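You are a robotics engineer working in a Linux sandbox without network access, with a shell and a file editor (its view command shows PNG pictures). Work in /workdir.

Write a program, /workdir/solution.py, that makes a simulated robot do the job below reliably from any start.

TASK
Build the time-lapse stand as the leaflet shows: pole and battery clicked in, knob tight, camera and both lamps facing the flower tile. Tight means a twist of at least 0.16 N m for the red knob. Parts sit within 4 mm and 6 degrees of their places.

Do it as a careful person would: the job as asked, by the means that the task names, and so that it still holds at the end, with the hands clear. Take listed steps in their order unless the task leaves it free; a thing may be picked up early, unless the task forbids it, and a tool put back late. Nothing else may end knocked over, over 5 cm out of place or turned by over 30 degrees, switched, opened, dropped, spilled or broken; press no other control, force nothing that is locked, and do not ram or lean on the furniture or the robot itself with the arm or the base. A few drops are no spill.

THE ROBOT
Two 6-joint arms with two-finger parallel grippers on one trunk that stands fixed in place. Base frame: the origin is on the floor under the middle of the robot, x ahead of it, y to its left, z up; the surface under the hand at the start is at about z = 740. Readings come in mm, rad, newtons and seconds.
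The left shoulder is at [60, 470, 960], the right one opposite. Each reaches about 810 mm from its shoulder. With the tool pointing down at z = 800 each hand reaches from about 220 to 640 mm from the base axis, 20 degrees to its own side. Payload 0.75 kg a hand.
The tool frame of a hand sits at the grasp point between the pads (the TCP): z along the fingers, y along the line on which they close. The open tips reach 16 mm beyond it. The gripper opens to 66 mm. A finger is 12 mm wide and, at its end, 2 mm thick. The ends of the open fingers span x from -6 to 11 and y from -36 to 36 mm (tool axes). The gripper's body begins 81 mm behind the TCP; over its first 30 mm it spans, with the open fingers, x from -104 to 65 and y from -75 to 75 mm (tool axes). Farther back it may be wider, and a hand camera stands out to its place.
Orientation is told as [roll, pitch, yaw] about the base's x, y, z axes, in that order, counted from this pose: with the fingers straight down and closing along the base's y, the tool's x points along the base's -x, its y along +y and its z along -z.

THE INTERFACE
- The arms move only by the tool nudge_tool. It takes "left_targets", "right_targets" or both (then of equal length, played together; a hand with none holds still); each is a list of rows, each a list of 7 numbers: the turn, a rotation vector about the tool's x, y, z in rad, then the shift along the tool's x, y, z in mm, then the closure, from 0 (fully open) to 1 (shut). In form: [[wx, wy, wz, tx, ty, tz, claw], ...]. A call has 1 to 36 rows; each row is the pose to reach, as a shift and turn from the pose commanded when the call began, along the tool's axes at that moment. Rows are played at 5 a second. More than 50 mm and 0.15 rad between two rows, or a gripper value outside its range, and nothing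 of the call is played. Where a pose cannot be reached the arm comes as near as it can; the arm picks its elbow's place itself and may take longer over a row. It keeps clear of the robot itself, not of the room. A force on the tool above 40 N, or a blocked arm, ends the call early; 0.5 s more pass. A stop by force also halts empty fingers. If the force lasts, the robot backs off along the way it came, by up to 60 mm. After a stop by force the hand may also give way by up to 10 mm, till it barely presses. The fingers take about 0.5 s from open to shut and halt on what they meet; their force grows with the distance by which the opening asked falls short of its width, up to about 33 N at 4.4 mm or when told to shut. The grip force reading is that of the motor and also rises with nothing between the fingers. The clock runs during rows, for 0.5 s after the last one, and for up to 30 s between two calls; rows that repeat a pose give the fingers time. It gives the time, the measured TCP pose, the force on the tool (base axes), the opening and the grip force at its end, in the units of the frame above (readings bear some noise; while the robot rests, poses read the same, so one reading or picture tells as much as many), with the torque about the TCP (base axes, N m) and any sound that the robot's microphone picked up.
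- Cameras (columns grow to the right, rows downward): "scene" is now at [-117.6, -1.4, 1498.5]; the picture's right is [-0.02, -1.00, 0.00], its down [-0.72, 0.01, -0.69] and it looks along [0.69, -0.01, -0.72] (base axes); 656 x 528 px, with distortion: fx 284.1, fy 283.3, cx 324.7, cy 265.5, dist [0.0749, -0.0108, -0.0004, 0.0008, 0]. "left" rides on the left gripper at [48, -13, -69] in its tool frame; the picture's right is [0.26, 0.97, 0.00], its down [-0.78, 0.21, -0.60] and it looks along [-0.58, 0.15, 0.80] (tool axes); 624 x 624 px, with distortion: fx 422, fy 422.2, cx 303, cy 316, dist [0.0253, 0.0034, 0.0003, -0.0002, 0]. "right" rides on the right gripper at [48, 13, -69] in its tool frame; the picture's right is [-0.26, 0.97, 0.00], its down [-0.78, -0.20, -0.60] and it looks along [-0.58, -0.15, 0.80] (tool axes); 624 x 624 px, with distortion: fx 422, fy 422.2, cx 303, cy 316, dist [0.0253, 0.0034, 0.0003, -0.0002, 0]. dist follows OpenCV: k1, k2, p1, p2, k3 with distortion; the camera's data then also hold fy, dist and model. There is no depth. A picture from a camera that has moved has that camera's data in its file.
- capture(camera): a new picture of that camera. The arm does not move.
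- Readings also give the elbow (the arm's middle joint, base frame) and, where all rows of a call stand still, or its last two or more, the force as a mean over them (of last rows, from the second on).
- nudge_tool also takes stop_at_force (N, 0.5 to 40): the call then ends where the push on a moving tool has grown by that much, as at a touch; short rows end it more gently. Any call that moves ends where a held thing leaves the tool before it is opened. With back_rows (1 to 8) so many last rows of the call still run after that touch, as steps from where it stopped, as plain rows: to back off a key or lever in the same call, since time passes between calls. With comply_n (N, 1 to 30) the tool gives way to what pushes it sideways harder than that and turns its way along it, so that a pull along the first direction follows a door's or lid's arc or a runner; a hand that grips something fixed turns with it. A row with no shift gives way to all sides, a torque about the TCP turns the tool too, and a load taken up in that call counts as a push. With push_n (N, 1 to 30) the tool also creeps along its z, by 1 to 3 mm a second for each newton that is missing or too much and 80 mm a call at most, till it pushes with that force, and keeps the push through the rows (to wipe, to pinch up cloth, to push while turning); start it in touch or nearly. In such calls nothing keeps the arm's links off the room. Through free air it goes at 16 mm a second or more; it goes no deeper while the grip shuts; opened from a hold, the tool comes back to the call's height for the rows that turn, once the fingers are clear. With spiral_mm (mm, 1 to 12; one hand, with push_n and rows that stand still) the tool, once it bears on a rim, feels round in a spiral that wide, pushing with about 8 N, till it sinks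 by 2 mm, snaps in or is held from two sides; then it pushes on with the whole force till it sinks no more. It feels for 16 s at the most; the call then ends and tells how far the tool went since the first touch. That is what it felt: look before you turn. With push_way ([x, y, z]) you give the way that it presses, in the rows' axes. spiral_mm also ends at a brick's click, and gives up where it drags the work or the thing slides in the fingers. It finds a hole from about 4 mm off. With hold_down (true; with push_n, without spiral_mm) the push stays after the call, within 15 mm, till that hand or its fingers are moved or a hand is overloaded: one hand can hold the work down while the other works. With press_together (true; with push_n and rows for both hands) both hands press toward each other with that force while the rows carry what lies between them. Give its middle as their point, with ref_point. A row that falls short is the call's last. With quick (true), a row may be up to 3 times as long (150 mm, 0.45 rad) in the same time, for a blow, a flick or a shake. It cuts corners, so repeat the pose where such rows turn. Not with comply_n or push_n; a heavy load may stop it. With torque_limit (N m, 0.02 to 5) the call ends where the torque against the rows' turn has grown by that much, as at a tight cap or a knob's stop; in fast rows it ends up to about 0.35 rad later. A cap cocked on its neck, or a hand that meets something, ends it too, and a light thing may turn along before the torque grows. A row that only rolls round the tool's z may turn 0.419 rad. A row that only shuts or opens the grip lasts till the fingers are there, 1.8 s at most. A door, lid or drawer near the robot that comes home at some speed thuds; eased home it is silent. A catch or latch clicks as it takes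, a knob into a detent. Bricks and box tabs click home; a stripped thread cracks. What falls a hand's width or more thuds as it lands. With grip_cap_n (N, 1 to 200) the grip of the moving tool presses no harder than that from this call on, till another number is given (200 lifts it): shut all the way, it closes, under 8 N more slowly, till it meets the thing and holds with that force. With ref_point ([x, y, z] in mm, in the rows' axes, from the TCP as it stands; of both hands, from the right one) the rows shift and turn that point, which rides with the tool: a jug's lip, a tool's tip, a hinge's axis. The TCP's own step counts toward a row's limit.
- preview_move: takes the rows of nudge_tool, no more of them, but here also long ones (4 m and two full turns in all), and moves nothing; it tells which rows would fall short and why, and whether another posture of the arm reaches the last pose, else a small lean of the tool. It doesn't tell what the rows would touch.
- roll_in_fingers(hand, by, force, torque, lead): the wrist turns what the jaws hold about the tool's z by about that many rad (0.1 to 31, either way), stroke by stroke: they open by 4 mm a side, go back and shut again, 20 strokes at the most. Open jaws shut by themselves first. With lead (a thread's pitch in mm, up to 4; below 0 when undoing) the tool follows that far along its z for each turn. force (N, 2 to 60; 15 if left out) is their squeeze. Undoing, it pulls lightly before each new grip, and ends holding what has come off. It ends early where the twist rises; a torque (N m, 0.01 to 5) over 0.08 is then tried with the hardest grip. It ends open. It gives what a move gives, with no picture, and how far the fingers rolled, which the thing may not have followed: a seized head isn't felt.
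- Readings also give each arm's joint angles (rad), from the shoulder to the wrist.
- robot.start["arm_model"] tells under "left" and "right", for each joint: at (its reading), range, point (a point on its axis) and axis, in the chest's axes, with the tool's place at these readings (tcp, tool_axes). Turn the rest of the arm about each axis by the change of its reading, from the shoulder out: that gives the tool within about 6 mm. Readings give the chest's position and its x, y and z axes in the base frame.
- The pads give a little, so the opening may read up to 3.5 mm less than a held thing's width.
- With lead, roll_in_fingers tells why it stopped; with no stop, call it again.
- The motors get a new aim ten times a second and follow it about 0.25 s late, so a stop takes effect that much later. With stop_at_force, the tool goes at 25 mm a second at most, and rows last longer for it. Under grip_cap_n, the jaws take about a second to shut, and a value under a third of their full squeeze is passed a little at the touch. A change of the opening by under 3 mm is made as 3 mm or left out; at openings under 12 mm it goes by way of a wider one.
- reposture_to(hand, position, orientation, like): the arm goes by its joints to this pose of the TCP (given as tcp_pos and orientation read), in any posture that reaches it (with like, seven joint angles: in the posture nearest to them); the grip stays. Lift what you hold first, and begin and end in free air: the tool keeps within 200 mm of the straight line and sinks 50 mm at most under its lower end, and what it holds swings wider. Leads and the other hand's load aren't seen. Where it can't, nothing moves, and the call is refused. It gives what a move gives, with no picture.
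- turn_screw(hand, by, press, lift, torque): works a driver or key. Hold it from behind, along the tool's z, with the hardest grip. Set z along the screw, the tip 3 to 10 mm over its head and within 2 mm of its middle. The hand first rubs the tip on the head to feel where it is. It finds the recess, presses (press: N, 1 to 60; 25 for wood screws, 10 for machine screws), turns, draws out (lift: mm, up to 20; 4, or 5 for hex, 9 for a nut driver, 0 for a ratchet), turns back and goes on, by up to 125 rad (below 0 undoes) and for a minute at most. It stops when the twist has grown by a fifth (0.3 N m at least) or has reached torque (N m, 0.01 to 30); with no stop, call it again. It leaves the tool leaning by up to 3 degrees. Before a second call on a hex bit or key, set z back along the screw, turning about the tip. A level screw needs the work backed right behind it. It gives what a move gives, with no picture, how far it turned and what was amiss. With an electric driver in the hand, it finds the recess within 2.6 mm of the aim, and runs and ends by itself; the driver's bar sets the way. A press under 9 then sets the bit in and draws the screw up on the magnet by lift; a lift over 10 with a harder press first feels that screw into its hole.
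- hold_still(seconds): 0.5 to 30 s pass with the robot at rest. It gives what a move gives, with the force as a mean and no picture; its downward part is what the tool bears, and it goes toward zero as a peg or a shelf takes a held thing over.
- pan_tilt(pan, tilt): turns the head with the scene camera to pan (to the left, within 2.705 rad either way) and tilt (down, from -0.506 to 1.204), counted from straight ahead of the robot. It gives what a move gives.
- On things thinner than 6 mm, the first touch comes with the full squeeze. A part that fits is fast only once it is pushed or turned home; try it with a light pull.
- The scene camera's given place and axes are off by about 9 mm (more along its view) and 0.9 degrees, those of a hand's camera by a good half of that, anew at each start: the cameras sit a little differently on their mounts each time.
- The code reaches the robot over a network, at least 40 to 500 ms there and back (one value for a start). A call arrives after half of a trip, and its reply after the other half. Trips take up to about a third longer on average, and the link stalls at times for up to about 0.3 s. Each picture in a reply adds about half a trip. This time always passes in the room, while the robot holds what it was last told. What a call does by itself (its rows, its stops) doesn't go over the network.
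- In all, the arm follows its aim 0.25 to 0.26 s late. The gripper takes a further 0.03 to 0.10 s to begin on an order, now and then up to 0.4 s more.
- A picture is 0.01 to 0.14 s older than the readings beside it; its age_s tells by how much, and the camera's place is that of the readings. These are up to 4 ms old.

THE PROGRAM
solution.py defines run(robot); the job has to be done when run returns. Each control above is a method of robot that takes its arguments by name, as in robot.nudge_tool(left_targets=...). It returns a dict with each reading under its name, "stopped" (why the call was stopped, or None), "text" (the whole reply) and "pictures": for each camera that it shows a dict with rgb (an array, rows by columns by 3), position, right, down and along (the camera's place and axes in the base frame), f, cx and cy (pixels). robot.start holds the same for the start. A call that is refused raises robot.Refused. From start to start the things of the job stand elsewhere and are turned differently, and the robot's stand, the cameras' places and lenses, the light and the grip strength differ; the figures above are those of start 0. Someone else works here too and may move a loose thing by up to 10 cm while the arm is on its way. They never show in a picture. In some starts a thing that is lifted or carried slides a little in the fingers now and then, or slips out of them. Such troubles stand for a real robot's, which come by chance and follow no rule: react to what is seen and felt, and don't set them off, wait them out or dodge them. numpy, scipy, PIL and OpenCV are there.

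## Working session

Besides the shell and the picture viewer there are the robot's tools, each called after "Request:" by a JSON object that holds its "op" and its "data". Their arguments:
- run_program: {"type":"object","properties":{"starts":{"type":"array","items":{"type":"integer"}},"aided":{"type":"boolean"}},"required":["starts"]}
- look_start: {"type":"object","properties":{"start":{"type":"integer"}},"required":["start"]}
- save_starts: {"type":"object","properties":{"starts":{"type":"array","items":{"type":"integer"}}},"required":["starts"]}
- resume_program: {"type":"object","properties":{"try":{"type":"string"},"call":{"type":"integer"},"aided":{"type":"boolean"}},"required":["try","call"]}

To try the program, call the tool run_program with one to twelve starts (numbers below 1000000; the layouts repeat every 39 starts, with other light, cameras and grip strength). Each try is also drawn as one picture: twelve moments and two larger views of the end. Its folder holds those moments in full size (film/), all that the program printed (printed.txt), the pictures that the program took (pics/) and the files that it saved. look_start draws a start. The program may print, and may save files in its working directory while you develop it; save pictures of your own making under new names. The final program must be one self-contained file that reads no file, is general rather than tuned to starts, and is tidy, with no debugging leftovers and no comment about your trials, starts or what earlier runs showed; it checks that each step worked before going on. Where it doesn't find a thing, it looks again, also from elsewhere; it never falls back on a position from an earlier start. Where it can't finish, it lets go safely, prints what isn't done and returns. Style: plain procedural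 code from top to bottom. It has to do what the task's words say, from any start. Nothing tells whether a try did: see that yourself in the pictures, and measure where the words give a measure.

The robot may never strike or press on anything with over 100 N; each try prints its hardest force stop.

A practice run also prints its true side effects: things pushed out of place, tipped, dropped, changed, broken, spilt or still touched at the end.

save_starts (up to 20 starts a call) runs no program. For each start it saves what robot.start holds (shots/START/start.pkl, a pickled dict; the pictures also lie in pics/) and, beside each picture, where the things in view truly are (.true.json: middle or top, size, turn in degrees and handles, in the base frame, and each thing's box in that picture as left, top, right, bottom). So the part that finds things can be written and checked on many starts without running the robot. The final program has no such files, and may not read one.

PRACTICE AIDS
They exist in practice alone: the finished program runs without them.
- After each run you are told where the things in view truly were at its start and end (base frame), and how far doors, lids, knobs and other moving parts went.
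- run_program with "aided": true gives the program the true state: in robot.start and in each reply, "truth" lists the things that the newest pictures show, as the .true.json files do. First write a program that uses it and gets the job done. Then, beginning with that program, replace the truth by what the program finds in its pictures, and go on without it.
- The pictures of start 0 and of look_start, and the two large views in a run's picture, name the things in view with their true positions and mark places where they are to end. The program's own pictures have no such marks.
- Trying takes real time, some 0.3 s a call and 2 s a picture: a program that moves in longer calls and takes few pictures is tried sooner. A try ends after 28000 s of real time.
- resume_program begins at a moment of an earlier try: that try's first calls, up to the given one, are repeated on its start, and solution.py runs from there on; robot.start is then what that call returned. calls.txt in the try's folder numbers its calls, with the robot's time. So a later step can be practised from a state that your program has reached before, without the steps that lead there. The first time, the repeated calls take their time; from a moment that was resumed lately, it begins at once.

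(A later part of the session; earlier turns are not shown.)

View /tmp/a.png

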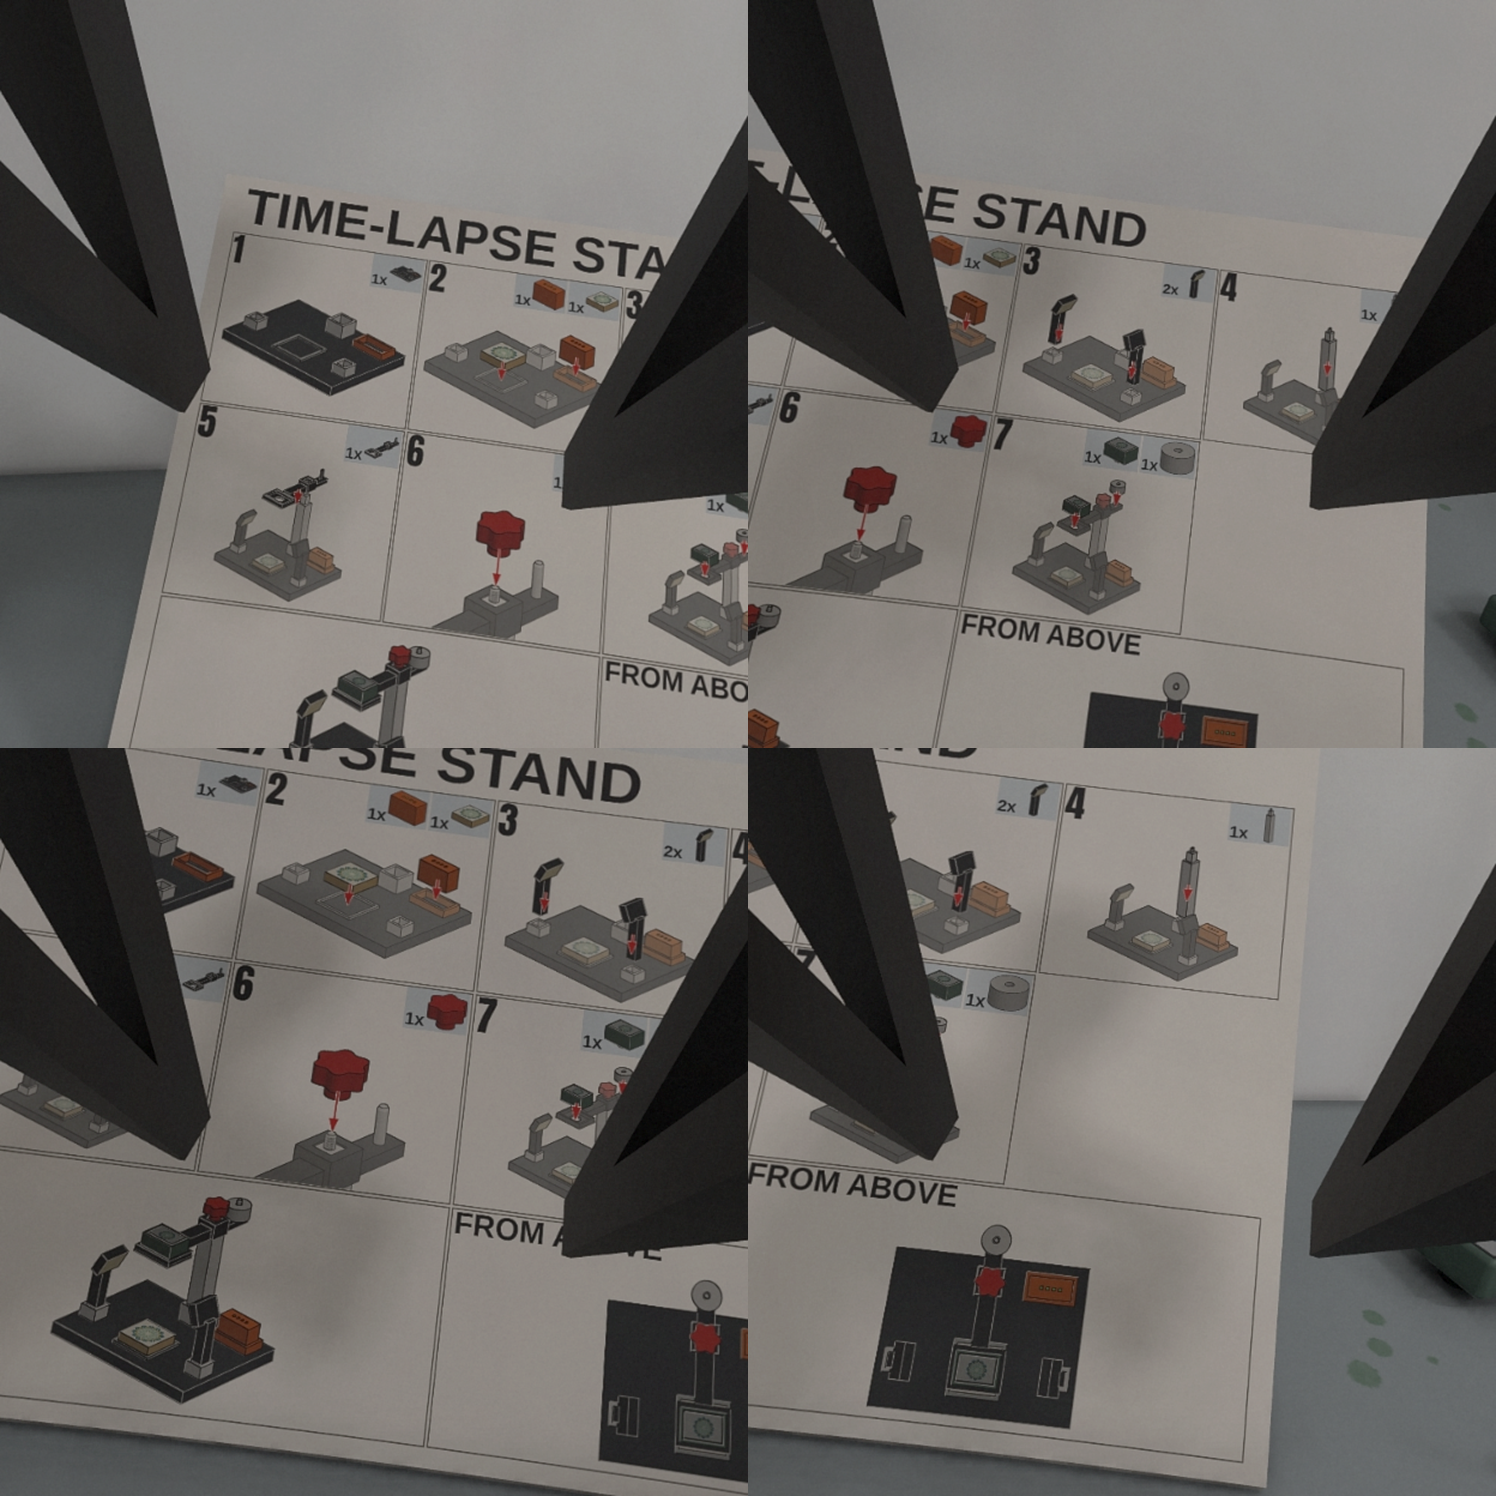

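```bash
cd /workdir; pip list 2>/dev/null | head -40; which gcc g++ cc clang; cat > /tmp/q.py <<'E'
import pickle, numpy as np, cv2
for s in range(39):
    d=pickle.load(open(f'shots/{s}/start.pkl','rb'))
    o=[]
    for c in ['left','right']:
        p=d['pictures'][c]
        g=cv2.cvtColor(p['rgb'],cv2.COLOR_RGB2GRAY).astype(np.float32)
        n=np.median(np.abs(g-cv2.GaussianBlur(g,(0,0),1.5)))*1.48
        gs=cv2.GaussianBlur(g,(0,0),0.6); g2=cv2.GaussianBlur(g,(0,0),3)
        m=np.hypot(cv2.Sobel(gs,5,1,0),cv2.Sobel(gs,5,0,1)); m2=np.hypot(cv2.Sobel(g2,5,1,0),cv2.Sobel(g2,5,0,1))
        o.append('%s f%.0f c%.0f,%.0f k%.3f mean%3d,%3d,%3d n%.1f sh%.2f'%(c[0],p['f'],p['cx'],p['cy'],p['dist'][0],*p['rgb'].reshape(-1,3).mean(0),n,np.percentile(m,99.5)/np.percentile(m2,99.5)))
    sc=d['pictures']['scene']
    print(s,' | '.join(o),'| sc',np.round(sc['position']).astype(int),int(sc['f']),np.round(d['arm_model']['left']['point'][1]).astype(int),d['chest position'][2])
E
python3 /tmp/q.py
```

```text
0 l f422 c303,316 k0.025 mean 87, 83, 78 n1.1 sh3.01 | r f422 c303,316 k0.025 mean 80, 76, 76 n1.7 sh2.40 | sc [-118   -1 1498] 284 [ 60 470   0] 960.1
1 l f422 c303,316 k0.025 mean 87, 86, 86 n0.8 sh2.25 | r f422 c303,316 k0.025 mean 89, 86, 84 n0.8 sh2.58 | sc [-130  -14 1484] 249 [ 60 470   0] 960.2
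2 l f422 c303,316 k0.025 mean 97, 97, 96 n0.8 sh2.74 | r f422 c303,316 k0.025 mean 77, 74, 70 n2.0 sh2.90 | sc [-115    0 1502] 299 [ 60 470   0] 959.9
3 l f422 c303,316 k0.025 mean 81, 75, 69 n0.8 sh2.32 | r f422 c303,316 k0.025 mean 77, 79, 78 n1.2 sh2.76 | sc [-119   14 1498] 290 [ 60 470   0] 960.1
4 l f422 c303,316 k0.025 mean 78, 81, 82 n1.0 sh2.49 | r f422 c303,316 k0.025 mean 73, 71, 69 n0.9 sh2.96 | sc [-129  -18 1486] 274 [ 60 470   0] 960.0
5 l f422 c303,316 k0.025 mean 82, 74, 68 n1.3 sh3.11 | r f422 c303,316 k0.025 mean 74, 73, 73 n1.8 sh2.36 | sc [-121    9 1494] 276 [ 60 470   0] 960.0
6 l f422 c303,316 k0.025 mean 71, 74, 74 n2.2 sh2.52 | r f422 c303,316 k0.025 mean 70, 77, 80 n1.1 sh2.40 | sc [-135   10 1478] 294 [ 60 470   0] 959.9
7 l f422 c303,316 k0.025 mean107, 98, 90 n1.5 sh2.90 | r f422 c303,316 k0.025 mean 88, 84, 80 n0.9 sh2.59 | sc [-119  -10 1497] 245 [ 60 470   0] 960.0
8 l f422 c303,316 k0.025 mean 77, 74, 71 n2.3 sh2.45 | r f422 c303,316 k0.025 mean 69, 70, 70 n1.9 sh2.70 | sc [-117  -16 1502] 304 [ 60 470   0] 960.1
9 l f422 c303,316 k0.025 mean 82, 81, 80 n2.0 sh3.00 | r f422 c303,316 k0.025 mean 83, 80, 77 n1.4 sh2.27 | sc [-132   17 1482] 275 [ 60 470   0] 960.0
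10 l f422 c303,316 k0.025 mean 80, 79, 77 n2.3 sh2.35 | r f422 c303,316 k0.025 mean 84, 81, 78 n1.1 sh2.45 | sc [-125   25 1494] 236 [ 60 470   0] 959.9
11 l f422 c303,316 k0.025 mean 86, 78, 72 n2.1 sh3.26 | r f422 c303,316 k0.025 mean 64, 62, 57 n0.9 sh2.69 | sc [-133  -16 1481] 267 [ 60 470   0] 959.9
12 l f422 c303,316 k0.025 mean 90, 88, 86 n1.3 sh2.61 | r f422 c303,316 k0.025 mean 85, 82, 77 n1.3 sh2.76 | sc [-123  -20 1494] 297 [ 60 470   0] 960.0
13 l f422 c303,316 k0.025 mean 95, 94, 93 n1.0 sh2.28 | r f422 c303,316 k0.025 mean 83, 82, 79 n1.0 sh2.97 | sc [-112  -10 1510] 244 [ 60 470   0] 960.0
14 l f422 c303,316 k0.025 mean 82, 83, 82 n1.3 sh2.46 | r f422 c303,316 k0.025 mean 85, 89, 89 n1.1 sh2.50 | sc [-118  -10 1498] 324 [ 60 470   0] 960.1
15 l f422 c303,316 k0.025 mean 77, 80, 82 n0.8 sh2.39 | r f422 c303,316 k0.025 mean104,101, 99 n1.0 sh2.97 | sc [-128  -17 1487] 261 [ 60 470   0] 959.8
16 l f422 c303,316 k0.025 mean 77, 75, 74 n2.2 sh2.90 | r f422 c303,316 k0.025 mean 93, 91, 88 n0.9 sh3.17 | sc [-123  -16 1492] 286 [ 60 470   0] 960.0
17 l f422 c303,316 k0.025 mean 71, 69, 66 n0.9 sh2.65 | r f422 c303,316 k0.025 mean 79, 76, 74 n1.7 sh2.84 | sc [-125  -30 1496] 234 [ 60 470   0] 959.9
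18 l f422 c303,316 k0.025 mean 78, 75, 71 n1.8 sh2.43 | r f422 c303,316 k0.025 mean 63, 61, 57 n1.8 sh2.58 | sc [-115   -2 1502] 269 [ 60 470   0] 960.0
19 l f422 c303,316 k0.025 mean 73, 72, 71 n1.0 sh2.59 | r f422 c303,316 k0.025 mean 83, 83, 81 n2.4 sh2.61 | sc [-123    0 1491] 281 [ 60 470   0] 960.1
20 l f422 c303,316 k0.025 mean 87, 85, 81 n2.3 sh2.85 | r f422 c303,316 k0.025 mean 94, 93, 89 n1.8 sh2.55 | sc [-119  -11 1497] 234 [ 60 470   0] 959.9
21 l f422 c303,316 k0.025 mean 93, 89, 83 n1.2 sh2.68 | r f422 c303,316 k0.025 mean 83, 80, 78 n2.4 sh3.18 | sc [-122    1 1492] 255 [ 60 470   0] 959.9
22 l f422 c303,316 k0.025 mean 76, 72, 67 n0.7 sh2.68 | r f422 c303,316 k0.025 mean 75, 76, 75 n1.8 sh2.36 | sc [-127    2 1486] 276 [ 60 470   0] 960.0
23 l f422 c303,316 k0.025 mean 72, 71, 71 n1.2 sh2.78 | r f422 c303,316 k0.025 mean 74, 71, 68 n1.3 sh2.12 | sc [-126   13 1488] 280 [ 60 470   0] 960.0
24 l f422 c303,316 k0.025 mean 76, 73, 69 n0.9 sh2.28 | r f422 c303,316 k0.025 mean 79, 77, 74 n2.1 sh2.64 | sc [-130   -2 1482] 312 [ 60 470   0] 960.0
25 l f422 c303,316 k0.025 mean 85, 80, 76 n1.3 sh2.62 | r f422 c303,316 k0.025 mean 75, 75, 72 n1.3 sh2.43 | sc [-126  -12 1489] 312 [ 60 470   0] 959.9
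26 l f422 c303,316 k0.025 mean 66, 64, 62 n0.8 sh2.82 | r f422 c303,316 k0.025 mean 73, 71, 68 n1.6 sh2.47 | sc [-116  -13 1503] 244 [ 60 470   0] 959.9
27 l f422 c303,316 k0.025 mean 63, 65, 65 n2.3 sh2.72 | r f422 c303,316 k0.025 mean 75, 74, 71 n1.1 sh3.08 | sc [-130  -17 1485] 313 [ 60 470   0] 960.1
28 l f422 c303,316 k0.025 mean 70, 66, 62 n0.8 sh2.72 | r f422 c303,316 k0.025 mean 75, 72, 68 n1.0 sh2.86 | sc [-120   15 1497] 256 [ 60 470   0] 959.9
29 l f422 c303,316 k0.025 mean 80, 80, 77 n1.0 sh2.67 | r f422 c303,316 k0.025 mean 79, 78, 78 n1.8 sh3.16 | sc [-116    2 1501] 313 [ 60 470   0] 960.1
30 l f422 c303,316 k0.025 mean 64, 62, 59 n0.9 sh3.11 | r f422 c303,316 k0.025 mean 86, 83, 80 n1.3 sh3.00 | sc [-120   16 1498] 247 [ 60 470   0] 960.0
31 l f422 c303,316 k0.025 mean 86, 86, 84 n1.5 sh2.72 | r f422 c303,316 k0.025 mean 81, 81, 79 n0.8 sh2.63 | sc [-129   -6 1484] 312 [ 60 470   0] 960.1
32 l f422 c303,316 k0.025 mean 75, 78, 78 n1.5 sh2.33 | r f422 c303,316 k0.025 mean 76, 74, 69 n0.9 sh3.21 | sc [-112   10 1503] 278 [ 60 470   0] 960.1
33 l f422 c303,316 k0.025 mean 73, 68, 65 n1.4 sh2.85 | r f422 c303,316 k0.025 mean 66, 66, 65 n1.6 sh2.58 | sc [-120  -26 1501] 269 [ 60 470   0] 959.9
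34 l f422 c303,316 k0.025 mean 80, 85, 86 n1.3 sh2.55 | r f422 c303,316 k0.025 mean 77, 76, 76 n1.9 sh2.31 | sc [-123  -12 1492] 296 [ 60 470   0] 960.0
35 l f422 c303,316 k0.025 mean107,104,102 n1.1 sh2.30 | r f422 c303,316 k0.025 mean 76, 73, 71 n1.1 sh2.65 | sc [-118   -6 1498] 251 [ 60 470   0] 960.0
36 l f422 c303,316 k0.025 mean 91, 87, 84 n1.8 sh2.71 | r f422 c303,316 k0.025 mean 84, 80, 77 n1.3 sh2.66 | sc [-128   -1 1484] 240 [ 60 470   0] 959.9
37 l f422 c303,316 k0.025 mean 80, 77, 74 n1.0 sh2.44 | r f422 c303,316 k0.025 mean 76, 73, 71 n0.8 sh2.92 | sc [-123  -11 1491] 245 [ 60 470   0] 960.0
38 l f422 c303,316 k0.025 mean 78, 74, 69 n1.2 sh2.58 | r f422 c303,316 k0.025 mean 73, 73, 72 n0.9 sh2.39 | sc [-116   16 1503] 328 [ 60 470   0] 959.9which: no gcc in (/usr/local/sbin:/usr/local/bin:/usr/sbin:/usr/bin:/sbin:/bin)
which: no g++ in (/usr/local/sbin:/usr/local/bin:/usr/sbin:/usr/bin:/sbin:/bin)
which: no cc in (/usr/local/sbin:/usr/local/bin:/usr/sbin:/usr/bin:/sbin:/bin)
which: no clang in (/usr/local/sbin:/usr/local/bin:/usr/sbin:/usr/bin:/sbin:/bin)
```

```bash
cd /workdir; cat > dev/kin.py <<'E'
import numpy as np, pickle
from scipy.spatial.transform import Rotation as Rot
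R0=np.diag([-1.,1,-1])
SH={'left':np.array([60.,470,960]),'right':np.array([60.,-470,960])}
SG={'left':np.array([-1.,1,1,-1,1,-1]),'right':np.ones(6)}
LO=np.array([-3.05433,-1.81514,0.03491,-3.05433,-1.8326,-3.05433]); HI=np.array([3.05433,1.22173,3.10669,3.05433,2.19911,3.05433])
L1=np.hypot(300,59.55); A1=np.arctan2(59.55,300); L2=300.; L3=199.7
def Rz(a): c,s=np.cos(a),np.sin(a); return np.array([[c,-s,0],[s,c,0],[0,0,1.]])
def Ry(a): c,s=np.cos(a),np.sin(a); return np.array([[c,0,s],[0,1,0],[-s,0,c]])
def Rx(a): c,s=np.cos(a),np.sin(a); return np.array([[1,0,0],[0,c,-s],[0,s,c]])
def T(R=np.eye(3),p=(0,0,0)):
    M=np.eye(4); M[:3,:3]=R; M[:3,3]=p; return M
def inv(M): return T(M[:3,:3].T,-M[:3,:3].T@M[:3,3])
def fk(h,q,full=False):
    q=np.asarray(q)*SG[h]
    Ra=Rz(q[0]); R1=Ra@Ry(q[1]); e=SH[h]+R1@[59.55,0,300]
    R2=R1@Ry(q[2]); w=e+R2@[0,0,L2]
    R3=R2@Rz(q[3]); R4=R3@Ry(q[4]); R=R4@Rz(q[5])
    M=T(R,w+R[:,2]*L3)
    if full: return M,[SH[h],SH[h],e,w,w,w],[np.array([0,0,1.]),R1[:,1],R2[:,1],R2[:,2],R3[:,1],R[:,2]]
    return M
def ik(h,M,margin=0.03):
    w=M[:3,3]-M[:3,2]*L3-SH[h]
    a=np.arctan2(w[1],w[0]); r=np.hypot(w[0],w[1]); d=np.hypot(r,w[2])
    c=(d*d-L1*L1-L2*L2)/(2*L1*L2)
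    if abs(c)>1: return []
    b=np.arccos(c); q1=np.arctan2(r,w[2])-np.arctan2(L2*np.sin(b),L1+L2*np.cos(b))-A1; q2=b+A1
    W=(Rz(a)@Ry(q1+q2)).T@M[:3,:3]
    out=[]
    for s in (1,-1):
        q4=s*np.arccos(np.clip(W[2,2],-1,1)); q3=np.arctan2(s*W[1,2],s*W[0,2]); q5=np.arctan2(s*W[2,1],-s*W[2,0])
        q=np.array([a,q1,q2,q3,q4,q5])*SG[h]
        if (q>LO+margin).all() and (q<HI-margin).all(): out.append(q)
    return out
def joints(r,h): return np.delete(np.array(r[h+'_joint angles'],float),2)
def pose(r,h): return T(Rot.from_euler('xyz',r[h+'_orientation']).as_matrix()@R0,r[h+'_tcp_pos'])
def campose(p):
    R=Rot.from_matrix(np.array([p['right'],p['down'],p['along']]).T).as_matrix()
    return T(R,p['position'])
if __name__=='__main__':
    np.set_printoptions(precision=4,suppress=True,linewidth=150)
    for s in range(4):
        d=pickle.load(open(f'/workdir/shots/{s}/start.pkl','rb'))
        for h in SH:
            q=np.delete(d['arm_model'][h]['at'],2); M=fk(h,q); P=pose(d,h)
            print(M[:3,3]-P[:3,3],Rot.from_matrix(M[:3,:3]@P[:3,:3].T).as_rotvec(),ik(h,P)[0]-q)
            C=inv(P)@campose(d['pictures'][h]); print('   ',C[:3].ravel())
E
python3 dev/kin.py
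cat > /tmp/reach.py <<'E'
import sys; sys.path.insert(0,'/workdir/dev')
from kin import *
import json
def mintilt(h,p):
    a=np.arctan2(*(p-SH[h])[1::-1])
    for t in range(0,91):
        if ik(h,T(Rz(a)@Ry(np.pi-np.radians(t)),p)): return t
    return 99
for s in range(39):
    t=json.load(open(f'/workdir/shots/{s}/pics/000_scene.true.json'))['things']
    b=[x for x in t if x['name']=='stand base'][0]
    B=T(Rz(np.radians(b['yaw'])),b['centre'][:2]+[740])
    o=[]
    for n,p in [('tile',(0,-25,30)),('bat',(70,65,55)),('l1',(-100,-25,100)),('l2',(100,-25,100)),('knob',(0,65,205))]:
        P=(B@np.r_[p,1])[:3]
        o.append('%s %2d/%2d'%(n,mintilt('left',P),mintilt('right',P)))
    for n in ['little camera','flower tile','camera boom']:
        x=[x for x in t if x['name']==n]
        if x: o.append('%s %2d'%(n[-4:],mintilt('right',np.array(x[0]['centre']))))
    print('%2d'%s,'%4d'%b['yaw'],'  '.join(o))
E
python3 /tmp/reach.py
```

```text
[-0.183  -0.0637  0.0634] [ 0.0005  0.0012 -0.0013] [-0.0002 -0.0005  0.0009 -0.0004 -0.0016  0.0011]
    [  0.2542  -0.7764  -0.5767  47.5615   0.9672   0.2034   0.1525 -11.7438  -0.0011  -0.5965   0.8026 -69.7488]
[-0.1199 -0.0468  0.111 ] [0.0005 0.0006 0.0021] [ 0.0002  0.0004 -0.0002 -0.0007 -0.0002  0.0022]
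    [ -0.2561  -0.7756  -0.5769  48.1959   0.9666  -0.206   -0.1523  12.8776  -0.0007  -0.5966   0.8025 -69.5725]
[-0.0158 -0.0939  0.1776] [-0.0005  0.0007 -0.0007] [ 0.0002 -0.0002  0.0009 -0.0008 -0.0007  0.001 ]
    [  0.2568  -0.7762  -0.5758  48.7044   0.9665   0.2061   0.1532 -12.3569  -0.0003  -0.5958   0.8031 -70.0178]
[-0.4345 -0.1021  0.1164] [-0.0006  0.0016  0.0018] [-0.0003  0.0003  0.     -0.0005 -0.0019  0.0016]
    [ -0.2544  -0.777   -0.5758  48.5121   0.9671  -0.2043  -0.1516  12.3801   0.0002  -0.5954   0.8034 -69.3763]
[-0.1335 -0.1244  0.1465] [-0.0002  0.0011 -0.0011] [ 0.     -0.0003  0.001  -0.0009 -0.0013  0.0012]
    [  0.2557  -0.7766  -0.5758  48.614    0.9668   0.2059   0.1515 -12.8567   0.0009  -0.5954   0.8035 -69.981 ]
[-0.04   -0.0668 -0.0303] [ 0.0002 -0.0003  0.001 ] [-0.      0.0006 -0.001   0.0001  0.0008  0.001 ]
    [ -0.2559  -0.7755  -0.5772  47.8972   0.9667  -0.205   -0.1532  12.4661   0.0004  -0.5972   0.8021 -69.3586]
[-0.1139 -0.0153  0.1495] [ 0.0002  0.0006 -0.0005] [-0.0001 -0.      0.0005  0.     -0.0011  0.0003]
    [  0.2563  -0.7761  -0.5761  48.6582   0.9666   0.2061   0.1523 -12.5156   0.0006  -0.5959   0.803  -69.9763]
[ 0.0853  0.0576 -0.079 ] [-0.0006  0.0011  0.001 ] [ 0.0003 -0.0013  0.0018 -0.0005 -0.0016  0.0012]
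    [ -0.2561  -0.7764  -0.5759  47.8403   0.9667  -0.2044  -0.1543  12.7182   0.0021  -0.5962   0.8028 -69.4099]
 0  -89 tile  0/ 0  bat 29/ 0  l1  0/14  l2 21/ 0  knob 17/13  mera 21  tile  0  boom  0
 1  -88 tile 40/10  bat 99/20  l1 12/29  l2 99/ 0  knob 62/36  mera  0  tile  0  boom  0
 2  -88 tile 15/36  bat 99/44  l1  0/99  l2 37/11  knob 39/60  mera 16  tile  0  boom  0
 3  -87 tile  0/12  bat 18/14  l1  0/37  l2  9/ 0  knob  9/34  mera 11  tile  0  boom  0
 4  -95 tile 25/ 0  bat 99/ 0  l1  3/18  l2 52/ 0  knob 48/19  mera 18  tile  0  boom  0
 5  176 tile  7/12  bat 12/ 0  l1 28/30  l2  0/ 0  knob 30/ 0  mera  0  tile  0  boom  0
 6  -90 tile  2/14  bat 37/17  l1  0/38  l2 23/ 0  knob 25/36  mera  0  tile  0  boom  0
 7   -4 tile 17/ 0  bat 12/27  l1  0/ 0  l2 38/12  knob  3/19  mera  0  tile  0  boom  0
 8    0 tile 99/ 2  bat 49/36  l1 28/ 0  l2 99/25  knob 31/23  mera  0  tile  0  boom  0
 9 -179 tile  0/99  bat  0/20  l1 15/99  l2  0/38  knob 13/38  mera 15  tile  0  boom  0
10  158 tile  0/39  bat  0/ 3  l1 13/46  l2  0/28  knob  3/14  mera  0  tile  0  boom  0
11    7 tile 31/ 0  bat 16/12  l1 16/ 0  l2 48/ 4  knob 11/ 4  mera  0  tile  0  boom  0
12  -20 tile 40/ 2  bat 50/38  l1  9/ 0  l2 99/17  knob 27/30  mera  0  tile  0  boom  0
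13    4 tile 39/39  bat 34/99  l1 14/10  l2 99/99  knob 21/59  mera  0  tile  0  boom  0
14  -93 tile  7/ 2  bat 46/ 4  l1  0/25  l2 29/ 0  knob 30/24  mera  6  tile  0  boom  0
15  -90 tile 28/ 2  bat 99/ 9  l1  4/23  l2 60/ 0  knob 49/27  mera  0  tile  0  boom  0
16  -88 tile  9/ 0  bat 45/ 0  l1  0/ 1  l2 35/ 0  knob 27/ 3  mera  0  tile  0  boom  0
17  172 tile 21/ 2  bat 26/ 0  l1 47/20  l2  0/ 0  knob 44/ 0  mera  0  tile  0  boom  0
18  -94 tile  0/15  bat 21/13  l1  0/42  l2  9/ 0  knob 13/34  mera  0  tile  0  boom  0
19  -88 tile  0/ 0  bat 22/ 0  l1  0/18  l2 15/ 0  knob 12/17  mera  0  tile  0  boom  0
20  -90 tile  2/18  bat 38/21  l1  0/44  l2 23/ 0  knob 26/40  mera  0  tile  0  boom  0
21  -90 tile  0/ 6  bat 16/ 6  l1  0/31  l2  8/ 0  knob  8/26  mera 11  tile  0  boom  0
22  173 tile 28/ 0  bat 34/ 0  l1 57/17  l2  6/ 0  knob 52/ 0  mera  0  tile  0  boom  0
23  -91 tile  0/ 7  bat 24/ 7  l1  0/32  l2 13/ 0  knob 14/27  mera  0  tile  0  boom  0
24  -92 tile  1/ 0  bat 35/ 0  l1  0/16  l2 24/ 0  knob 22/14  mera  0  tile  0  boom  0
25  -84 tile 29/ 1  bat 99/11  l1  3/19  l2 99/ 0  knob 48/27  mera  0  tile  0  boom  0
26   -2 tile  3/18  bat  2/99  l1  0/ 1  l2 24/38  knob  0/44  mera  0  tile  0  boom  0
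27  -90 tile 17/ 0  bat 99/ 0  l1  0/13  l2 44/ 0  knob 38/16  mera  0  tile  0  boom  0
28  -92 tile  0/12  bat 24/12  l1  0/39  l2 12/ 0  knob 15/33  mera  0  tile  0  boom  0
29  179 tile 22/23  bat 27/ 0  l1 47/47  l2  0/ 2  knob 45/ 9  mera 24  tile  0  boom  0
30  -90 tile  0/25  bat 13/24  l1  0/59  l2  2/ 0  knob  6/44  mera 10  tile  0  boom  0
31  -89 tile 13/10  bat 99/15  l1  0/32  l2 37/ 0  knob 35/33  mera  0  tile  0  boom  0
32  -90 tile 10/11  bat 53/15  l1  0/34  l2 33/ 0  knob 33/34  mera 15  tile  0  boom  0
33   94 tile 25/ 0  bat  0/ 0  l1 58/ 0  l2  0/18  knob 15/ 0  mera  8  tile  0  boom  0
34   -9 tile 99/ 8  bat 99/48  l1 24/ 0  l2 99/29  knob 35/32  mera  0  tile  0  boom  0
35  175 tile 25/31  bat 27/ 0  l1 56/59  l2  1/10  knob 46/15  mera  0  tile  0  boom  0
36 -175 tile 13/ 8  bat 25/ 0  l1 31/30  l2  0/ 0  knob 39/ 0  mera  0  tile  0  boom  0
37 -172 tile 17/ 7  bat 30/ 0  l1 34/31  l2  1/ 0  knob 44/ 0  mera  0  tile  0  boom  0
38  -90 tile  0/28  bat 16/27  l1  0/99  l2  4/ 2  knob  9/48  mera  0  tile  0  boom  2
```

```bash
cd /workdir; cat > dev/ex.py <<'E'
import sys; sys.path.insert(0,'/workdir/dev')
from kin import *
import pickle, cv2
np.set_printoptions(precision=1,suppress=True,linewidth=170)
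CAM={'left':T(Rot.from_matrix([[0.2563,-0.7762,-0.576],[0.9666,0.2057,0.1527],[0,-0.596,0.803]]).as_matrix(),[48.3,-12.6,-69.7]),
     'right':T(Rot.from_matrix([[-0.2563,-0.7762,-0.576],[0.9666,-0.2057,-0.1527],[0,-0.596,0.803]]).as_matrix(),[48.3,12.6,-69.7])}
class X:
    def __init__(s,robot):
        s.robot=robot; s.r=robot.start; s.cmd={h:pose(s.r,h) for h in SH}; s.claw={h:0. for h in SH}; s.log=[]
        s.truth=robot.start.get('truth')
    def thing(s,n,k=0): return [t for t in s.truth if t['name']==n][k]
    def rows(s,h,Ms,claw=None,quiet=False,**kw):
        if claw is not None: s.claw[h]=claw
        for i in range(0,len(Ms),36):
            rows=[]
            for M in Ms[i:i+36]:
                D=inv(s.cmd[h])@M
                rows.append([float(v) for v in [*Rot.from_matrix(D[:3,:3]).as_rotvec(),*D[:3,3],s.claw[h]]])
            s.r=s.robot.nudge_tool(**{h+'_targets':rows},**kw)
            s.cmd[h]=Ms[i:i+36][-1]
        if not quiet: s.say(h)
        return s.r
    def say(s,h):
        P=pose(s.r,h); M=s.cmd[h]
        print('%.1f'%s.r['time'],h[0],'at',P[:3,3],'err',P[:3,3]-M[:3,3],np.degrees(Rot.from_matrix(P[:3,:3]@M[:3,:3].T).as_rotvec()),'F',s.r[h+'_wrist_force'],'M',s.r[h+'_moment'],'w',s.r[h+'_width'],s.r[h+'_gripper_force'],s.r['stopped'] or '')
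    def line(s,h,M,claw=None,step=40,ang=0.13,**kw):
        A=s.cmd[h]; w=Rot.from_matrix(A[:3,:3].T@M[:3,:3]).as_rotvec(); t=M[:3,3]-A[:3,3]
        n=int(max(np.linalg.norm(w)/ang,np.linalg.norm(t)/step))+1
        return s.rows(h,[T(A[:3,:3]@Rot.from_rotvec(w*k/n).as_matrix(),A[:3,3]+t*k/n) for k in range(1,n+1)],claw,**kw)
    def jmove(s,h,M,**kw):
        q0=joints(s.r,h); qs=ik(h,M)
        if not qs: print('unreachable'); return None
        q=min(qs,key=lambda q:np.abs(q-q0).max())
        q0=min(ik(h,s.cmd[h],0) or [q0],key=lambda q:np.abs(q-q0).max())
        for n in range(1,200):
            Ms=[fk(h,q0+(q-q0)*k/n) for k in range(n+1)]
            D=[inv(a)@b for a,b in zip(Ms,Ms[1:])]
            if max(np.linalg.norm(d[:3,3]) for d in D)<45 and max(Rot.from_matrix(d[:3,:3]).magnitude() for d in D)<0.14: break
        return s.rows(h,Ms[1:],**kw)
    def shot(s,h,tag=''):
        r=s.robot.capture(camera=h); s.r=r
        s.log.append(dict(h=h,tag=tag,pic=r['pictures'][h],q=joints(r,h) if h in SH else None,r={k:v for k,v in r.items() if k!='pictures'}))
    def save(s): pickle.dump(s.log,open('log.pkl','wb'))
def tool(az,tilt,roll,p):
    "fingers point toward azimuth az, tilted by tilt from straight down; roll 0: camera on the underside"
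    return T(Rz(np.radians(az))@Ry(np.pi-np.radians(tilt))@Rz(np.radians(roll)),p)
def view(h,target,az,el,d,spin=0):
    "camera looks at target toward azimuth az, down by el"
    a,e=np.radians([az,el])
    R=Rz(a)@Ry(np.pi/2+e)@Rz(np.radians(spin))@Ry(np.radians(36))
    C=T(R)@CAM[h]
    return T(R,np.array(target)-d*C[:3,2]-C[:3,3])
def lowest(M):
    pts=np.array([[x,y,z,1] for x in(-104,65) for y in(-75,75) for z in(-81,-130)]+[[x,y,16,1] for x in (-6,11) for y in(-36,36)]+[[60,y,-55,1] for y in(-25,25)])
    return (pts@M.T)[:,2].min()
E
cat > solution.py <<'E'
import sys; sys.path.insert(0,'/workdir/dev')
from ex import *
def run(robot):
    x=X(robot)
    def tour(h,name,k,views,dz=0,zmin=800):
        t=x.thing(name,k); c=np.array(t['centre'])+[0,0,dz]
        for az,el,d,spin in views:
            M=view(h,c,az,el,d,spin)
            pole=np.array(x.thing('square pole')['centre'])
            if lowest(M)<zmin or not ik(h,M): print('skip',name,az,el); continue
            if np.linalg.norm((M[:3,3]-M[:3,2]*60-pole)[:2])<150 and lowest(M)<935: print('skip pole',name,az,el); continue
            up=x.cmd[h].copy(); up[2,3]=max(up[2,3],1000); x.line(h,up,quiet=True)
            up=M.copy(); up[2,3]=max(up[2,3],1000)
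            if x.jmove(h,up,quiet=True) is None: continue
            x.line(h,M); x.shot(h,name)
    x.jmove('right',tool(30,0,0,[280,-330,1050]))
    V=[(-40,85,230,0),(-40,50,230,0),(0,45,230,0),(-80,45,230,0),(-40,30,220,0)]
    tour('left','stand base',0,[(-50,70,350,0),(-50,45,300,0),(-20,45,300,0),(-80,45,300,0),(-50,30,260,0),(-50,60,220,0)])
    tour('left','square pole',0,[(-20,10,230,0),(-50,10,230,0),(10,10,230,0),(-20,30,260,0)],dz=10)
    tour('left','square pole',0,[(-20,10,160,0),(-20,50,160,0),(-50,30,160,0)],dz=75)
    tour('left','little lamp',0,V+[(-20,30,180,0),(20,30,180,0)])
    tour('left','little lamp',1,V+[(-20,30,180,0),(20,30,180,0)])
    for n in ['orange battery','red knob','counterweight']:
        tour('left',n,0,[(-40,80,170,0),(-30,45,170,0),(0,30,190,0)])
    x.jmove('left',tool(-30,0,0,[280,330,1050]))
    tour('right','camera boom',0,[(40,85,260,0),(40,50,230,0),(0,45,230,0),(90,45,230,0),(90,30,220,0),(60,30,200,0),(20,30,200,0)])
    tour('right','little camera',0,[(20,80,170,0),(20,45,170,0),(60,45,170,0),(-20,45,170,0),(20,28,200,0)])
    tour('right','flower tile',0,[(20,80,170,0),(20,45,170,0)])
    tour('right','boom and camera board',0,[(20,70,330,0),(20,45,300,0)])
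    tour('right','stand base',0,[(50,70,350,0),(50,45,300,0),(20,45,300,0),(80,45,300,0),(50,30,260,0),(50,60,220,0)])
    x.save()
E
```

```text
(no output)
```

Request:
{"op": "run_program", "data": {"starts": [30], "aided": true}}

```text
start 30: the program crashed; ended at 6 s after 5 calls; force stops 0; side effects: none; picture: runs/005_start30/film.png
truly, at the start (base frame, mm): stand base middle [458.0, 95.0, 763.0], turned -90.0 degrees; flower tile middle [292.0, -202.0, 754.0], turned -23.0 degrees; camera boom middle [427.0, -84.0, 765.0], turned 92.0 degrees; counterweight middle [335.0, 404.0, 756.0], turned 179.0 degrees; little camera middle [617.0, -181.0, 758.0], turned 22.0 degrees; little lamp middle [500.0, 345.0, 800.0], turned -90.0 degrees; little lamp middle [420.0, 344.0, 800.0], turned -90.0 degrees; orange battery middle [440.0, 417.0, 759.0], turned -169.0 degrees; square pole middle [501.0, 440.0, 833.0], turned -90.0 degrees; red knob middle [362.0, 340.0, 758.0], turned -77.0 degrees; boom and camera board middle [408.0, -165.0, 748.0], turned -90.0 degrees; pole and lamp board middle [431.0, 394.0, 750.0], turned -90.0 degrees; camera stand leaflet middle [703.0, 178.0, 873.0], turned -84.0 degrees
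truly, at the end (base frame, mm): stand base middle [458.0, 95.0, 763.0], turned -90.0 degrees; flower tile middle [292.0, -202.0, 754.0], turned -23.0 degrees; camera boom middle [427.0, -84.0, 765.0], turned 92.0 degrees; counterweight middle [335.0, 404.0, 756.0], turned 179.0 degrees; little camera middle [617.0, -181.0, 758.0], turned 22.0 degrees; little lamp middle [500.0, 345.0, 800.0], turned -90.0 degrees; little lamp middle [420.0, 344.0, 800.0], turned -90.0 degrees; orange battery middle [440.0, 417.0, 759.0], turned -169.0 degrees; square pole middle [501.0, 440.0, 833.0], turned -90.0 degrees; red knob middle [362.0, 340.0, 758.0], turned -77.0 degrees; boom and camera board middle [408.0, -165.0, 748.0], turned -90.0 degrees; pole and lamp board middle [431.0, 394.0, 750.0], turned -90.0 degrees; camera stand leaflet middle [703.0, 178.0, 873.0], turned -84.0 degrees
2.0 r at [ 281.3 -328.4 1048. ] err [ 1.3  1.6 -2. ] [0.2 0.2 0.1] F [4.7, 3.9, 2.9] M [-0.17, 0.16, 0.01] w 66.0 0.1 
5.8 l at [ 370.2  136.1 1011.1] err [ 0.8 -0.9  2.7] [ 0.5 -0.4 -0.1] F [-6.6, 7.3, -2.3] M [-0.12, -0.02, -0.05] w 66.0 0.0 
Traceback (most recent call last):
  File "solution.py", line 18, in run
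    tour('left','stand base',0,[(-50,70,350,0),(-50,45,300,0),(-20,45,300,0),(-80,45,300,0),(-50,30,260,0),(-50,60,220,0)])
    ~~~~^^^^^^^^^^^^^^^^^^^^^^^^^^^^^^^^^^^^^^^^^^^^^^^^^^^^^^^^^^^^^^^^^^^^^^^^^^^^^^^^^^^^^^^^^^^^^^^^^^^^^^^^^^^^^^^^^^^
  File "solution.py", line 15, in tour
    x.line(h,M); x.shot(h,name)
                 ~~~~~~^^^^^^^^
  File "/workdir/dev/ex.py", line 42, in shot
    s.log.append(dict(h=h,tag=tag,pic=r['pictures'][h],q=joints(r,h) if h in SH else None,r={k:v for k,v in r.items() if k!='pictures'}))
                                                         ~~~~~~^^^^^
  File "/workdir/dev/kin.py", line 35, in joints
    def joints(r,h): return np.delete(np.array(r[h+'_joint angles'],float),2)
                                               ~^^^^^^^^^^^^^^^^^^^
KeyError: 'left_joint angles'
```

```bash
cd /workdir; python3 - <<'E'
s=open('dev/ex.py').read()
s=s.replace("""r=s.robot.capture(camera=h); s.r=r
        s.log.append(dict(h=h,tag=tag,pic=r['pictures'][h],q=joints(r,h) if h in SH else None,r={k:v for k,v in r.items() if k!='pictures'}))""","""c=s.robot.capture(camera=h); r=s.r
        s.log.append(dict(h=h,tag=tag,pic=c['pictures'][h],truth=c.get('truth'),q=joints(r,h) if h in SH else None,r={k:v for k,v in r.items() if k!='pictures'}))""")
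open('dev/ex.py','w').write(s)
E
sed -i 's/x.line(h,M); x.shot/x.line(h,M,quiet=True); x.shot/' solution.py
```

```text
(no output)
```

Request:
{"op": "run_program", "data": {"starts": [30,16], "aided": true}}

```text
start 30: the program ran to its end; ended at 153 s after 131 calls; force stops 0; side effects: none; picture: runs/006_start30/film.png
truly, at the start (base frame, mm): stand base middle [458.0, 95.0, 763.0], turned -90.0 degrees; flower tile middle [292.0, -202.0, 754.0], turned -23.0 degrees; camera boom middle [427.0, -84.0, 765.0], turned 92.0 degrees; counterweight middle [335.0, 404.0, 756.0], turned 179.0 degrees; little camera middle [617.0, -181.0, 758.0], turned 22.0 degrees; little lamp middle [500.0, 345.0, 800.0], turned -90.0 degrees; little lamp middle [420.0, 344.0, 800.0], turned -90.0 degrees; orange battery middle [440.0, 417.0, 759.0], turned -169.0 degrees; square pole middle [501.0, 440.0, 833.0], turned -90.0 degrees; red knob middle [362.0, 340.0, 758.0], turned -77.0 degrees; boom and camera board middle [408.0, -165.0, 748.0], turned -90.0 degrees; pole and lamp board middle [431.0, 394.0, 750.0], turned -90.0 degrees; camera stand leaflet middle [703.0, 178.0, 873.0], turned -84.0 degrees
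truly, at the end (base frame, mm): stand base middle [458.0, 95.0, 763.0], turned -90.0 degrees; flower tile middle [292.0, -202.0, 754.0], turned -23.0 degrees; camera boom middle [427.0, -84.0, 765.0], turned 92.0 degrees; counterweight middle [335.0, 404.0, 756.0], turned 179.0 degrees; little camera middle [617.0, -181.0, 758.0], turned 22.0 degrees; little lamp middle [500.0, 345.0, 800.0], turned -90.0 degrees; little lamp middle [420.0, 344.0, 800.0], turned -90.0 degrees; orange battery middle [440.0, 417.0, 759.0], turned -169.0 degrees; square pole middle [501.0, 440.0, 833.0], turned -90.0 degrees; red knob middle [363.0, 340.0, 758.0], turned -77.0 degrees; boom and camera board middle [408.0, -165.0, 748.0], turned -90.0 degrees; pole and lamp board middle [431.0, 394.0, 750.0], turned -90.0 degrees; camera stand leaflet middle [703.0, 178.0, 873.0], turned -84.0 degrees
2.1 r at [ 281.6 -327.9 1048.2] err [ 1.6  2.1 -1.8] [ 0.2  0.2 -0.1] F [4.5, 4.1, 2.7] M [-0.07, 0.03, 0.03] w 66.0 0.0 
skip pole square pole -20 10
skip pole square pole -50 30
skip pole little lamp -40 85
skip pole little lamp -40 50
skip pole little lamp -80 45
skip pole little lamp -40 30
skip pole little lamp -20 30
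skip pole little lamp -40 85
skip pole little lamp -80 45
skip pole orange battery -40 80
skip orange battery -30 45
skip orange battery 0 30
skip red knob -30 45
skip red knob 0 30
skip counterweight -30 45
skip counterweight 0 30
97.4 l at [ 280.3  334.8 1042.9] err [ 0.3  4.8 -7.1] [0.6 0.3 0.2] F [0.3, -0.7, -3.4] M [-0.03, -0.13, -0.04] w 66.0 0.1 
skip camera boom 40 85
skip little camera 20 80
skip little camera 20 45
skip little camera 60 45
skip little camera -20 45
skip little camera 20 28
skip flower tile 20 45
skip stand base 50 70
unreachable
skip stand base 50 60

start 16: the program ran to its end; ended at 147 s after 127 calls; force stops 0; side effects: none; picture: runs/006_start16/film.png
truly, at the start (base frame, mm): stand base middle [411.0, -62.0, 763.0], turned -88.0 degrees; flower tile middle [302.0, -360.0, 754.0], turned 66.0 degrees; camera boom middle [477.0, -279.0, 765.0], turned 95.0 degrees; counterweight middle [336.0, 272.0, 756.0], turned 77.0 degrees; little camera middle [588.0, -404.0, 758.0], turned -105.0 degrees; little lamp middle [519.0, 128.0, 752.0], turned -72.0 degrees; little lamp middle [428.0, 185.0, 762.0], turned 117.0 degrees; orange battery middle [412.0, 256.0, 764.0], turned -92.0 degrees; square pole middle [492.0, 253.0, 833.0], turned -92.0 degrees; red knob middle [322.0, 180.0, 758.0], turned 179.0 degrees; boom and camera board middle [408.0, -315.0, 748.0], turned -90.0 degrees; pole and lamp board middle [420.0, 210.0, 750.0], turned -92.0 degrees
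truly, at the end (base frame, mm): stand base middle [411.0, -62.0, 763.0], turned -88.0 degrees; flower tile middle [302.0, -360.0, 754.0], turned 66.0 degrees; camera boom middle [477.0, -279.0, 765.0], turned 95.0 degrees; counterweight middle [336.0, 272.0, 756.0], turned 77.0 degrees; little camera middle [588.0, -404.0, 758.0], turned -105.0 degrees; little lamp middle [519.0, 128.0, 752.0], turned -72.0 degrees; little lamp middle [428.0, 185.0, 762.0], turned 117.0 degrees; orange battery middle [412.0, 256.0, 764.0], turned -92.0 degrees; square pole middle [492.0, 253.0, 833.0], turned -92.0 degrees; red knob middle [322.0, 180.0, 758.0], turned 179.0 degrees; boom and camera board middle [408.0, -315.0, 748.0], turned -90.0 degrees; pole and lamp board middle [420.0, 210.0, 750.0], turned -92.0 degrees; camera stand leaflet middle [715.0, -41.0, 873.0], turned -93.0 degrees
1.4 r at [ 281.9 -329.  1051.8] err [1.9 1.  1.8] [ 0.1  0.1 -0.2] F [4.5, 3.8, 3.7] M [-0.14, 0.12, -0.01] w 65.9 0.1 
skip stand base -50 70
skip stand base -50 60
skip pole square pole -20 10
skip pole square pole -50 30
skip little lamp -40 85
skip pole little lamp -40 50
skip pole little lamp -80 45
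skip little lamp -40 30
skip little lamp -20 30
skip little lamp 20 30
skip pole little lamp -40 85
skip pole little lamp -80 45
skip little lamp -20 30
skip little lamp 20 30
skip pole orange battery -40 80
skip pole orange battery -30 45
skip orange battery 0 30
skip red knob -30 45
skip red knob 0 30
skip counterweight -30 45
skip counterweight 0 30
74.3 l at [ 279.7  330.5 1049. ] err [-0.3  0.5 -1. ] [-0.6 -0.1 -0.1] F [4.2, -2.7, 2.4] M [-0.08, -0.19, -0.02] w 65.9 0.0 
unreachable
skip little camera 20 45
skip little camera 60 45
skip little camera -20 45
skip little camera 20 28
skip flower tile 20 45
```

```bash
cd /workdir; python3 -c "
import pickle,glob
for f in sorted(glob.glob('runs/*/log.pkl')):
    L=pickle.load(open(f,'rb')); print(f,[(i,l['tag'][-6:]) for i,l in enumerate(L)])
"
```

```text
runs/006_start16/log.pkl [(0, 'd base'), (1, 'd base'), (2, 'd base'), (3, 'd base'), (4, 'e pole'), (5, 'e pole'), (6, 'e pole'), (7, 'e pole'), (8, 'e pole'), (9, 'e lamp'), (10, 'e lamp'), (11, 'e lamp'), (12, 'e lamp'), (13, 'd knob'), (14, 'weight'), (15, 'a boom'), (16, 'a boom'), (17, 'a boom'), (18, 'a boom'), (19, 'a boom'), (20, 'a boom'), (21, 'a boom'), (22, 'r tile'), (23, ' board'), (24, ' board'), (25, 'd base'), (26, 'd base'), (27, 'd base'), (28, 'd base'), (29, 'd base'), (30, 'd base')]
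runs/006_start30/log.pkl [(0, 'd base'), (1, 'd base'), (2, 'd base'), (3, 'd base'), (4, 'd base'), (5, 'd base'), (6, 'e pole'), (7, 'e pole'), (8, 'e pole'), (9, 'e pole'), (10, 'e pole'), (11, 'e lamp'), (12, 'e lamp'), (13, 'e lamp'), (14, 'e lamp'), (15, 'e lamp'), (16, 'e lamp'), (17, 'e lamp'), (18, 'd knob'), (19, 'weight'), (20, 'a boom'), (21, 'a boom'), (22, 'a boom'), (23, 'a boom'), (24, 'a boom'), (25, 'a boom'), (26, 'r tile'), (27, ' board'), (28, ' board'), (29, 'd base'), (30, 'd base'), (31, 'd base')]
```

```bash
cd /workdir; cat > dev/lm.py <<'E'
import sys,pickle,cv2,numpy as np
# lm.py out cols crop size gamma run:idx ...
out,cols,crop,size,gam=sys.argv[1],int(sys.argv[2]),int(sys.argv[3]),int(sys.argv[4]),float(sys.argv[5])
ims=[]; cache={}
for a in sys.argv[6:]:
    run,idx=a.split(':')
    if run not in cache: cache[run]=pickle.load(open(f'/workdir/runs/{run}/log.pkl','rb'))
    for i in idx.split(','):
        im=cache[run][int(i)]['pic']['rgb']; c=(624-crop)//2
        im=im[c:c+crop,c:c+crop][::-1,::-1]
        im=cv2.resize(im,(size,size),interpolation=cv2.INTER_CUBIC if size>crop else cv2.INTER_AREA)
        im=np.clip(255*(im/200.)**gam,0,255).astype(np.uint8).copy()
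        cv2.putText(im,i,(5,20),0,0.7,(255,255,0),2); ims.append(im)
while len(ims)%cols: ims.append(np.zeros_like(ims[0]))
cv2.imwrite(out,np.vstack([np.hstack(ims[i:i+cols]) for i in range(0,len(ims),cols)])[:,:,::-1])
E
python3 dev/lm.py /tmp/a.png 3 440 520 0.6 006_start30:1,4,6,8,9,10,12,14,16
```

```text
(no output)
```

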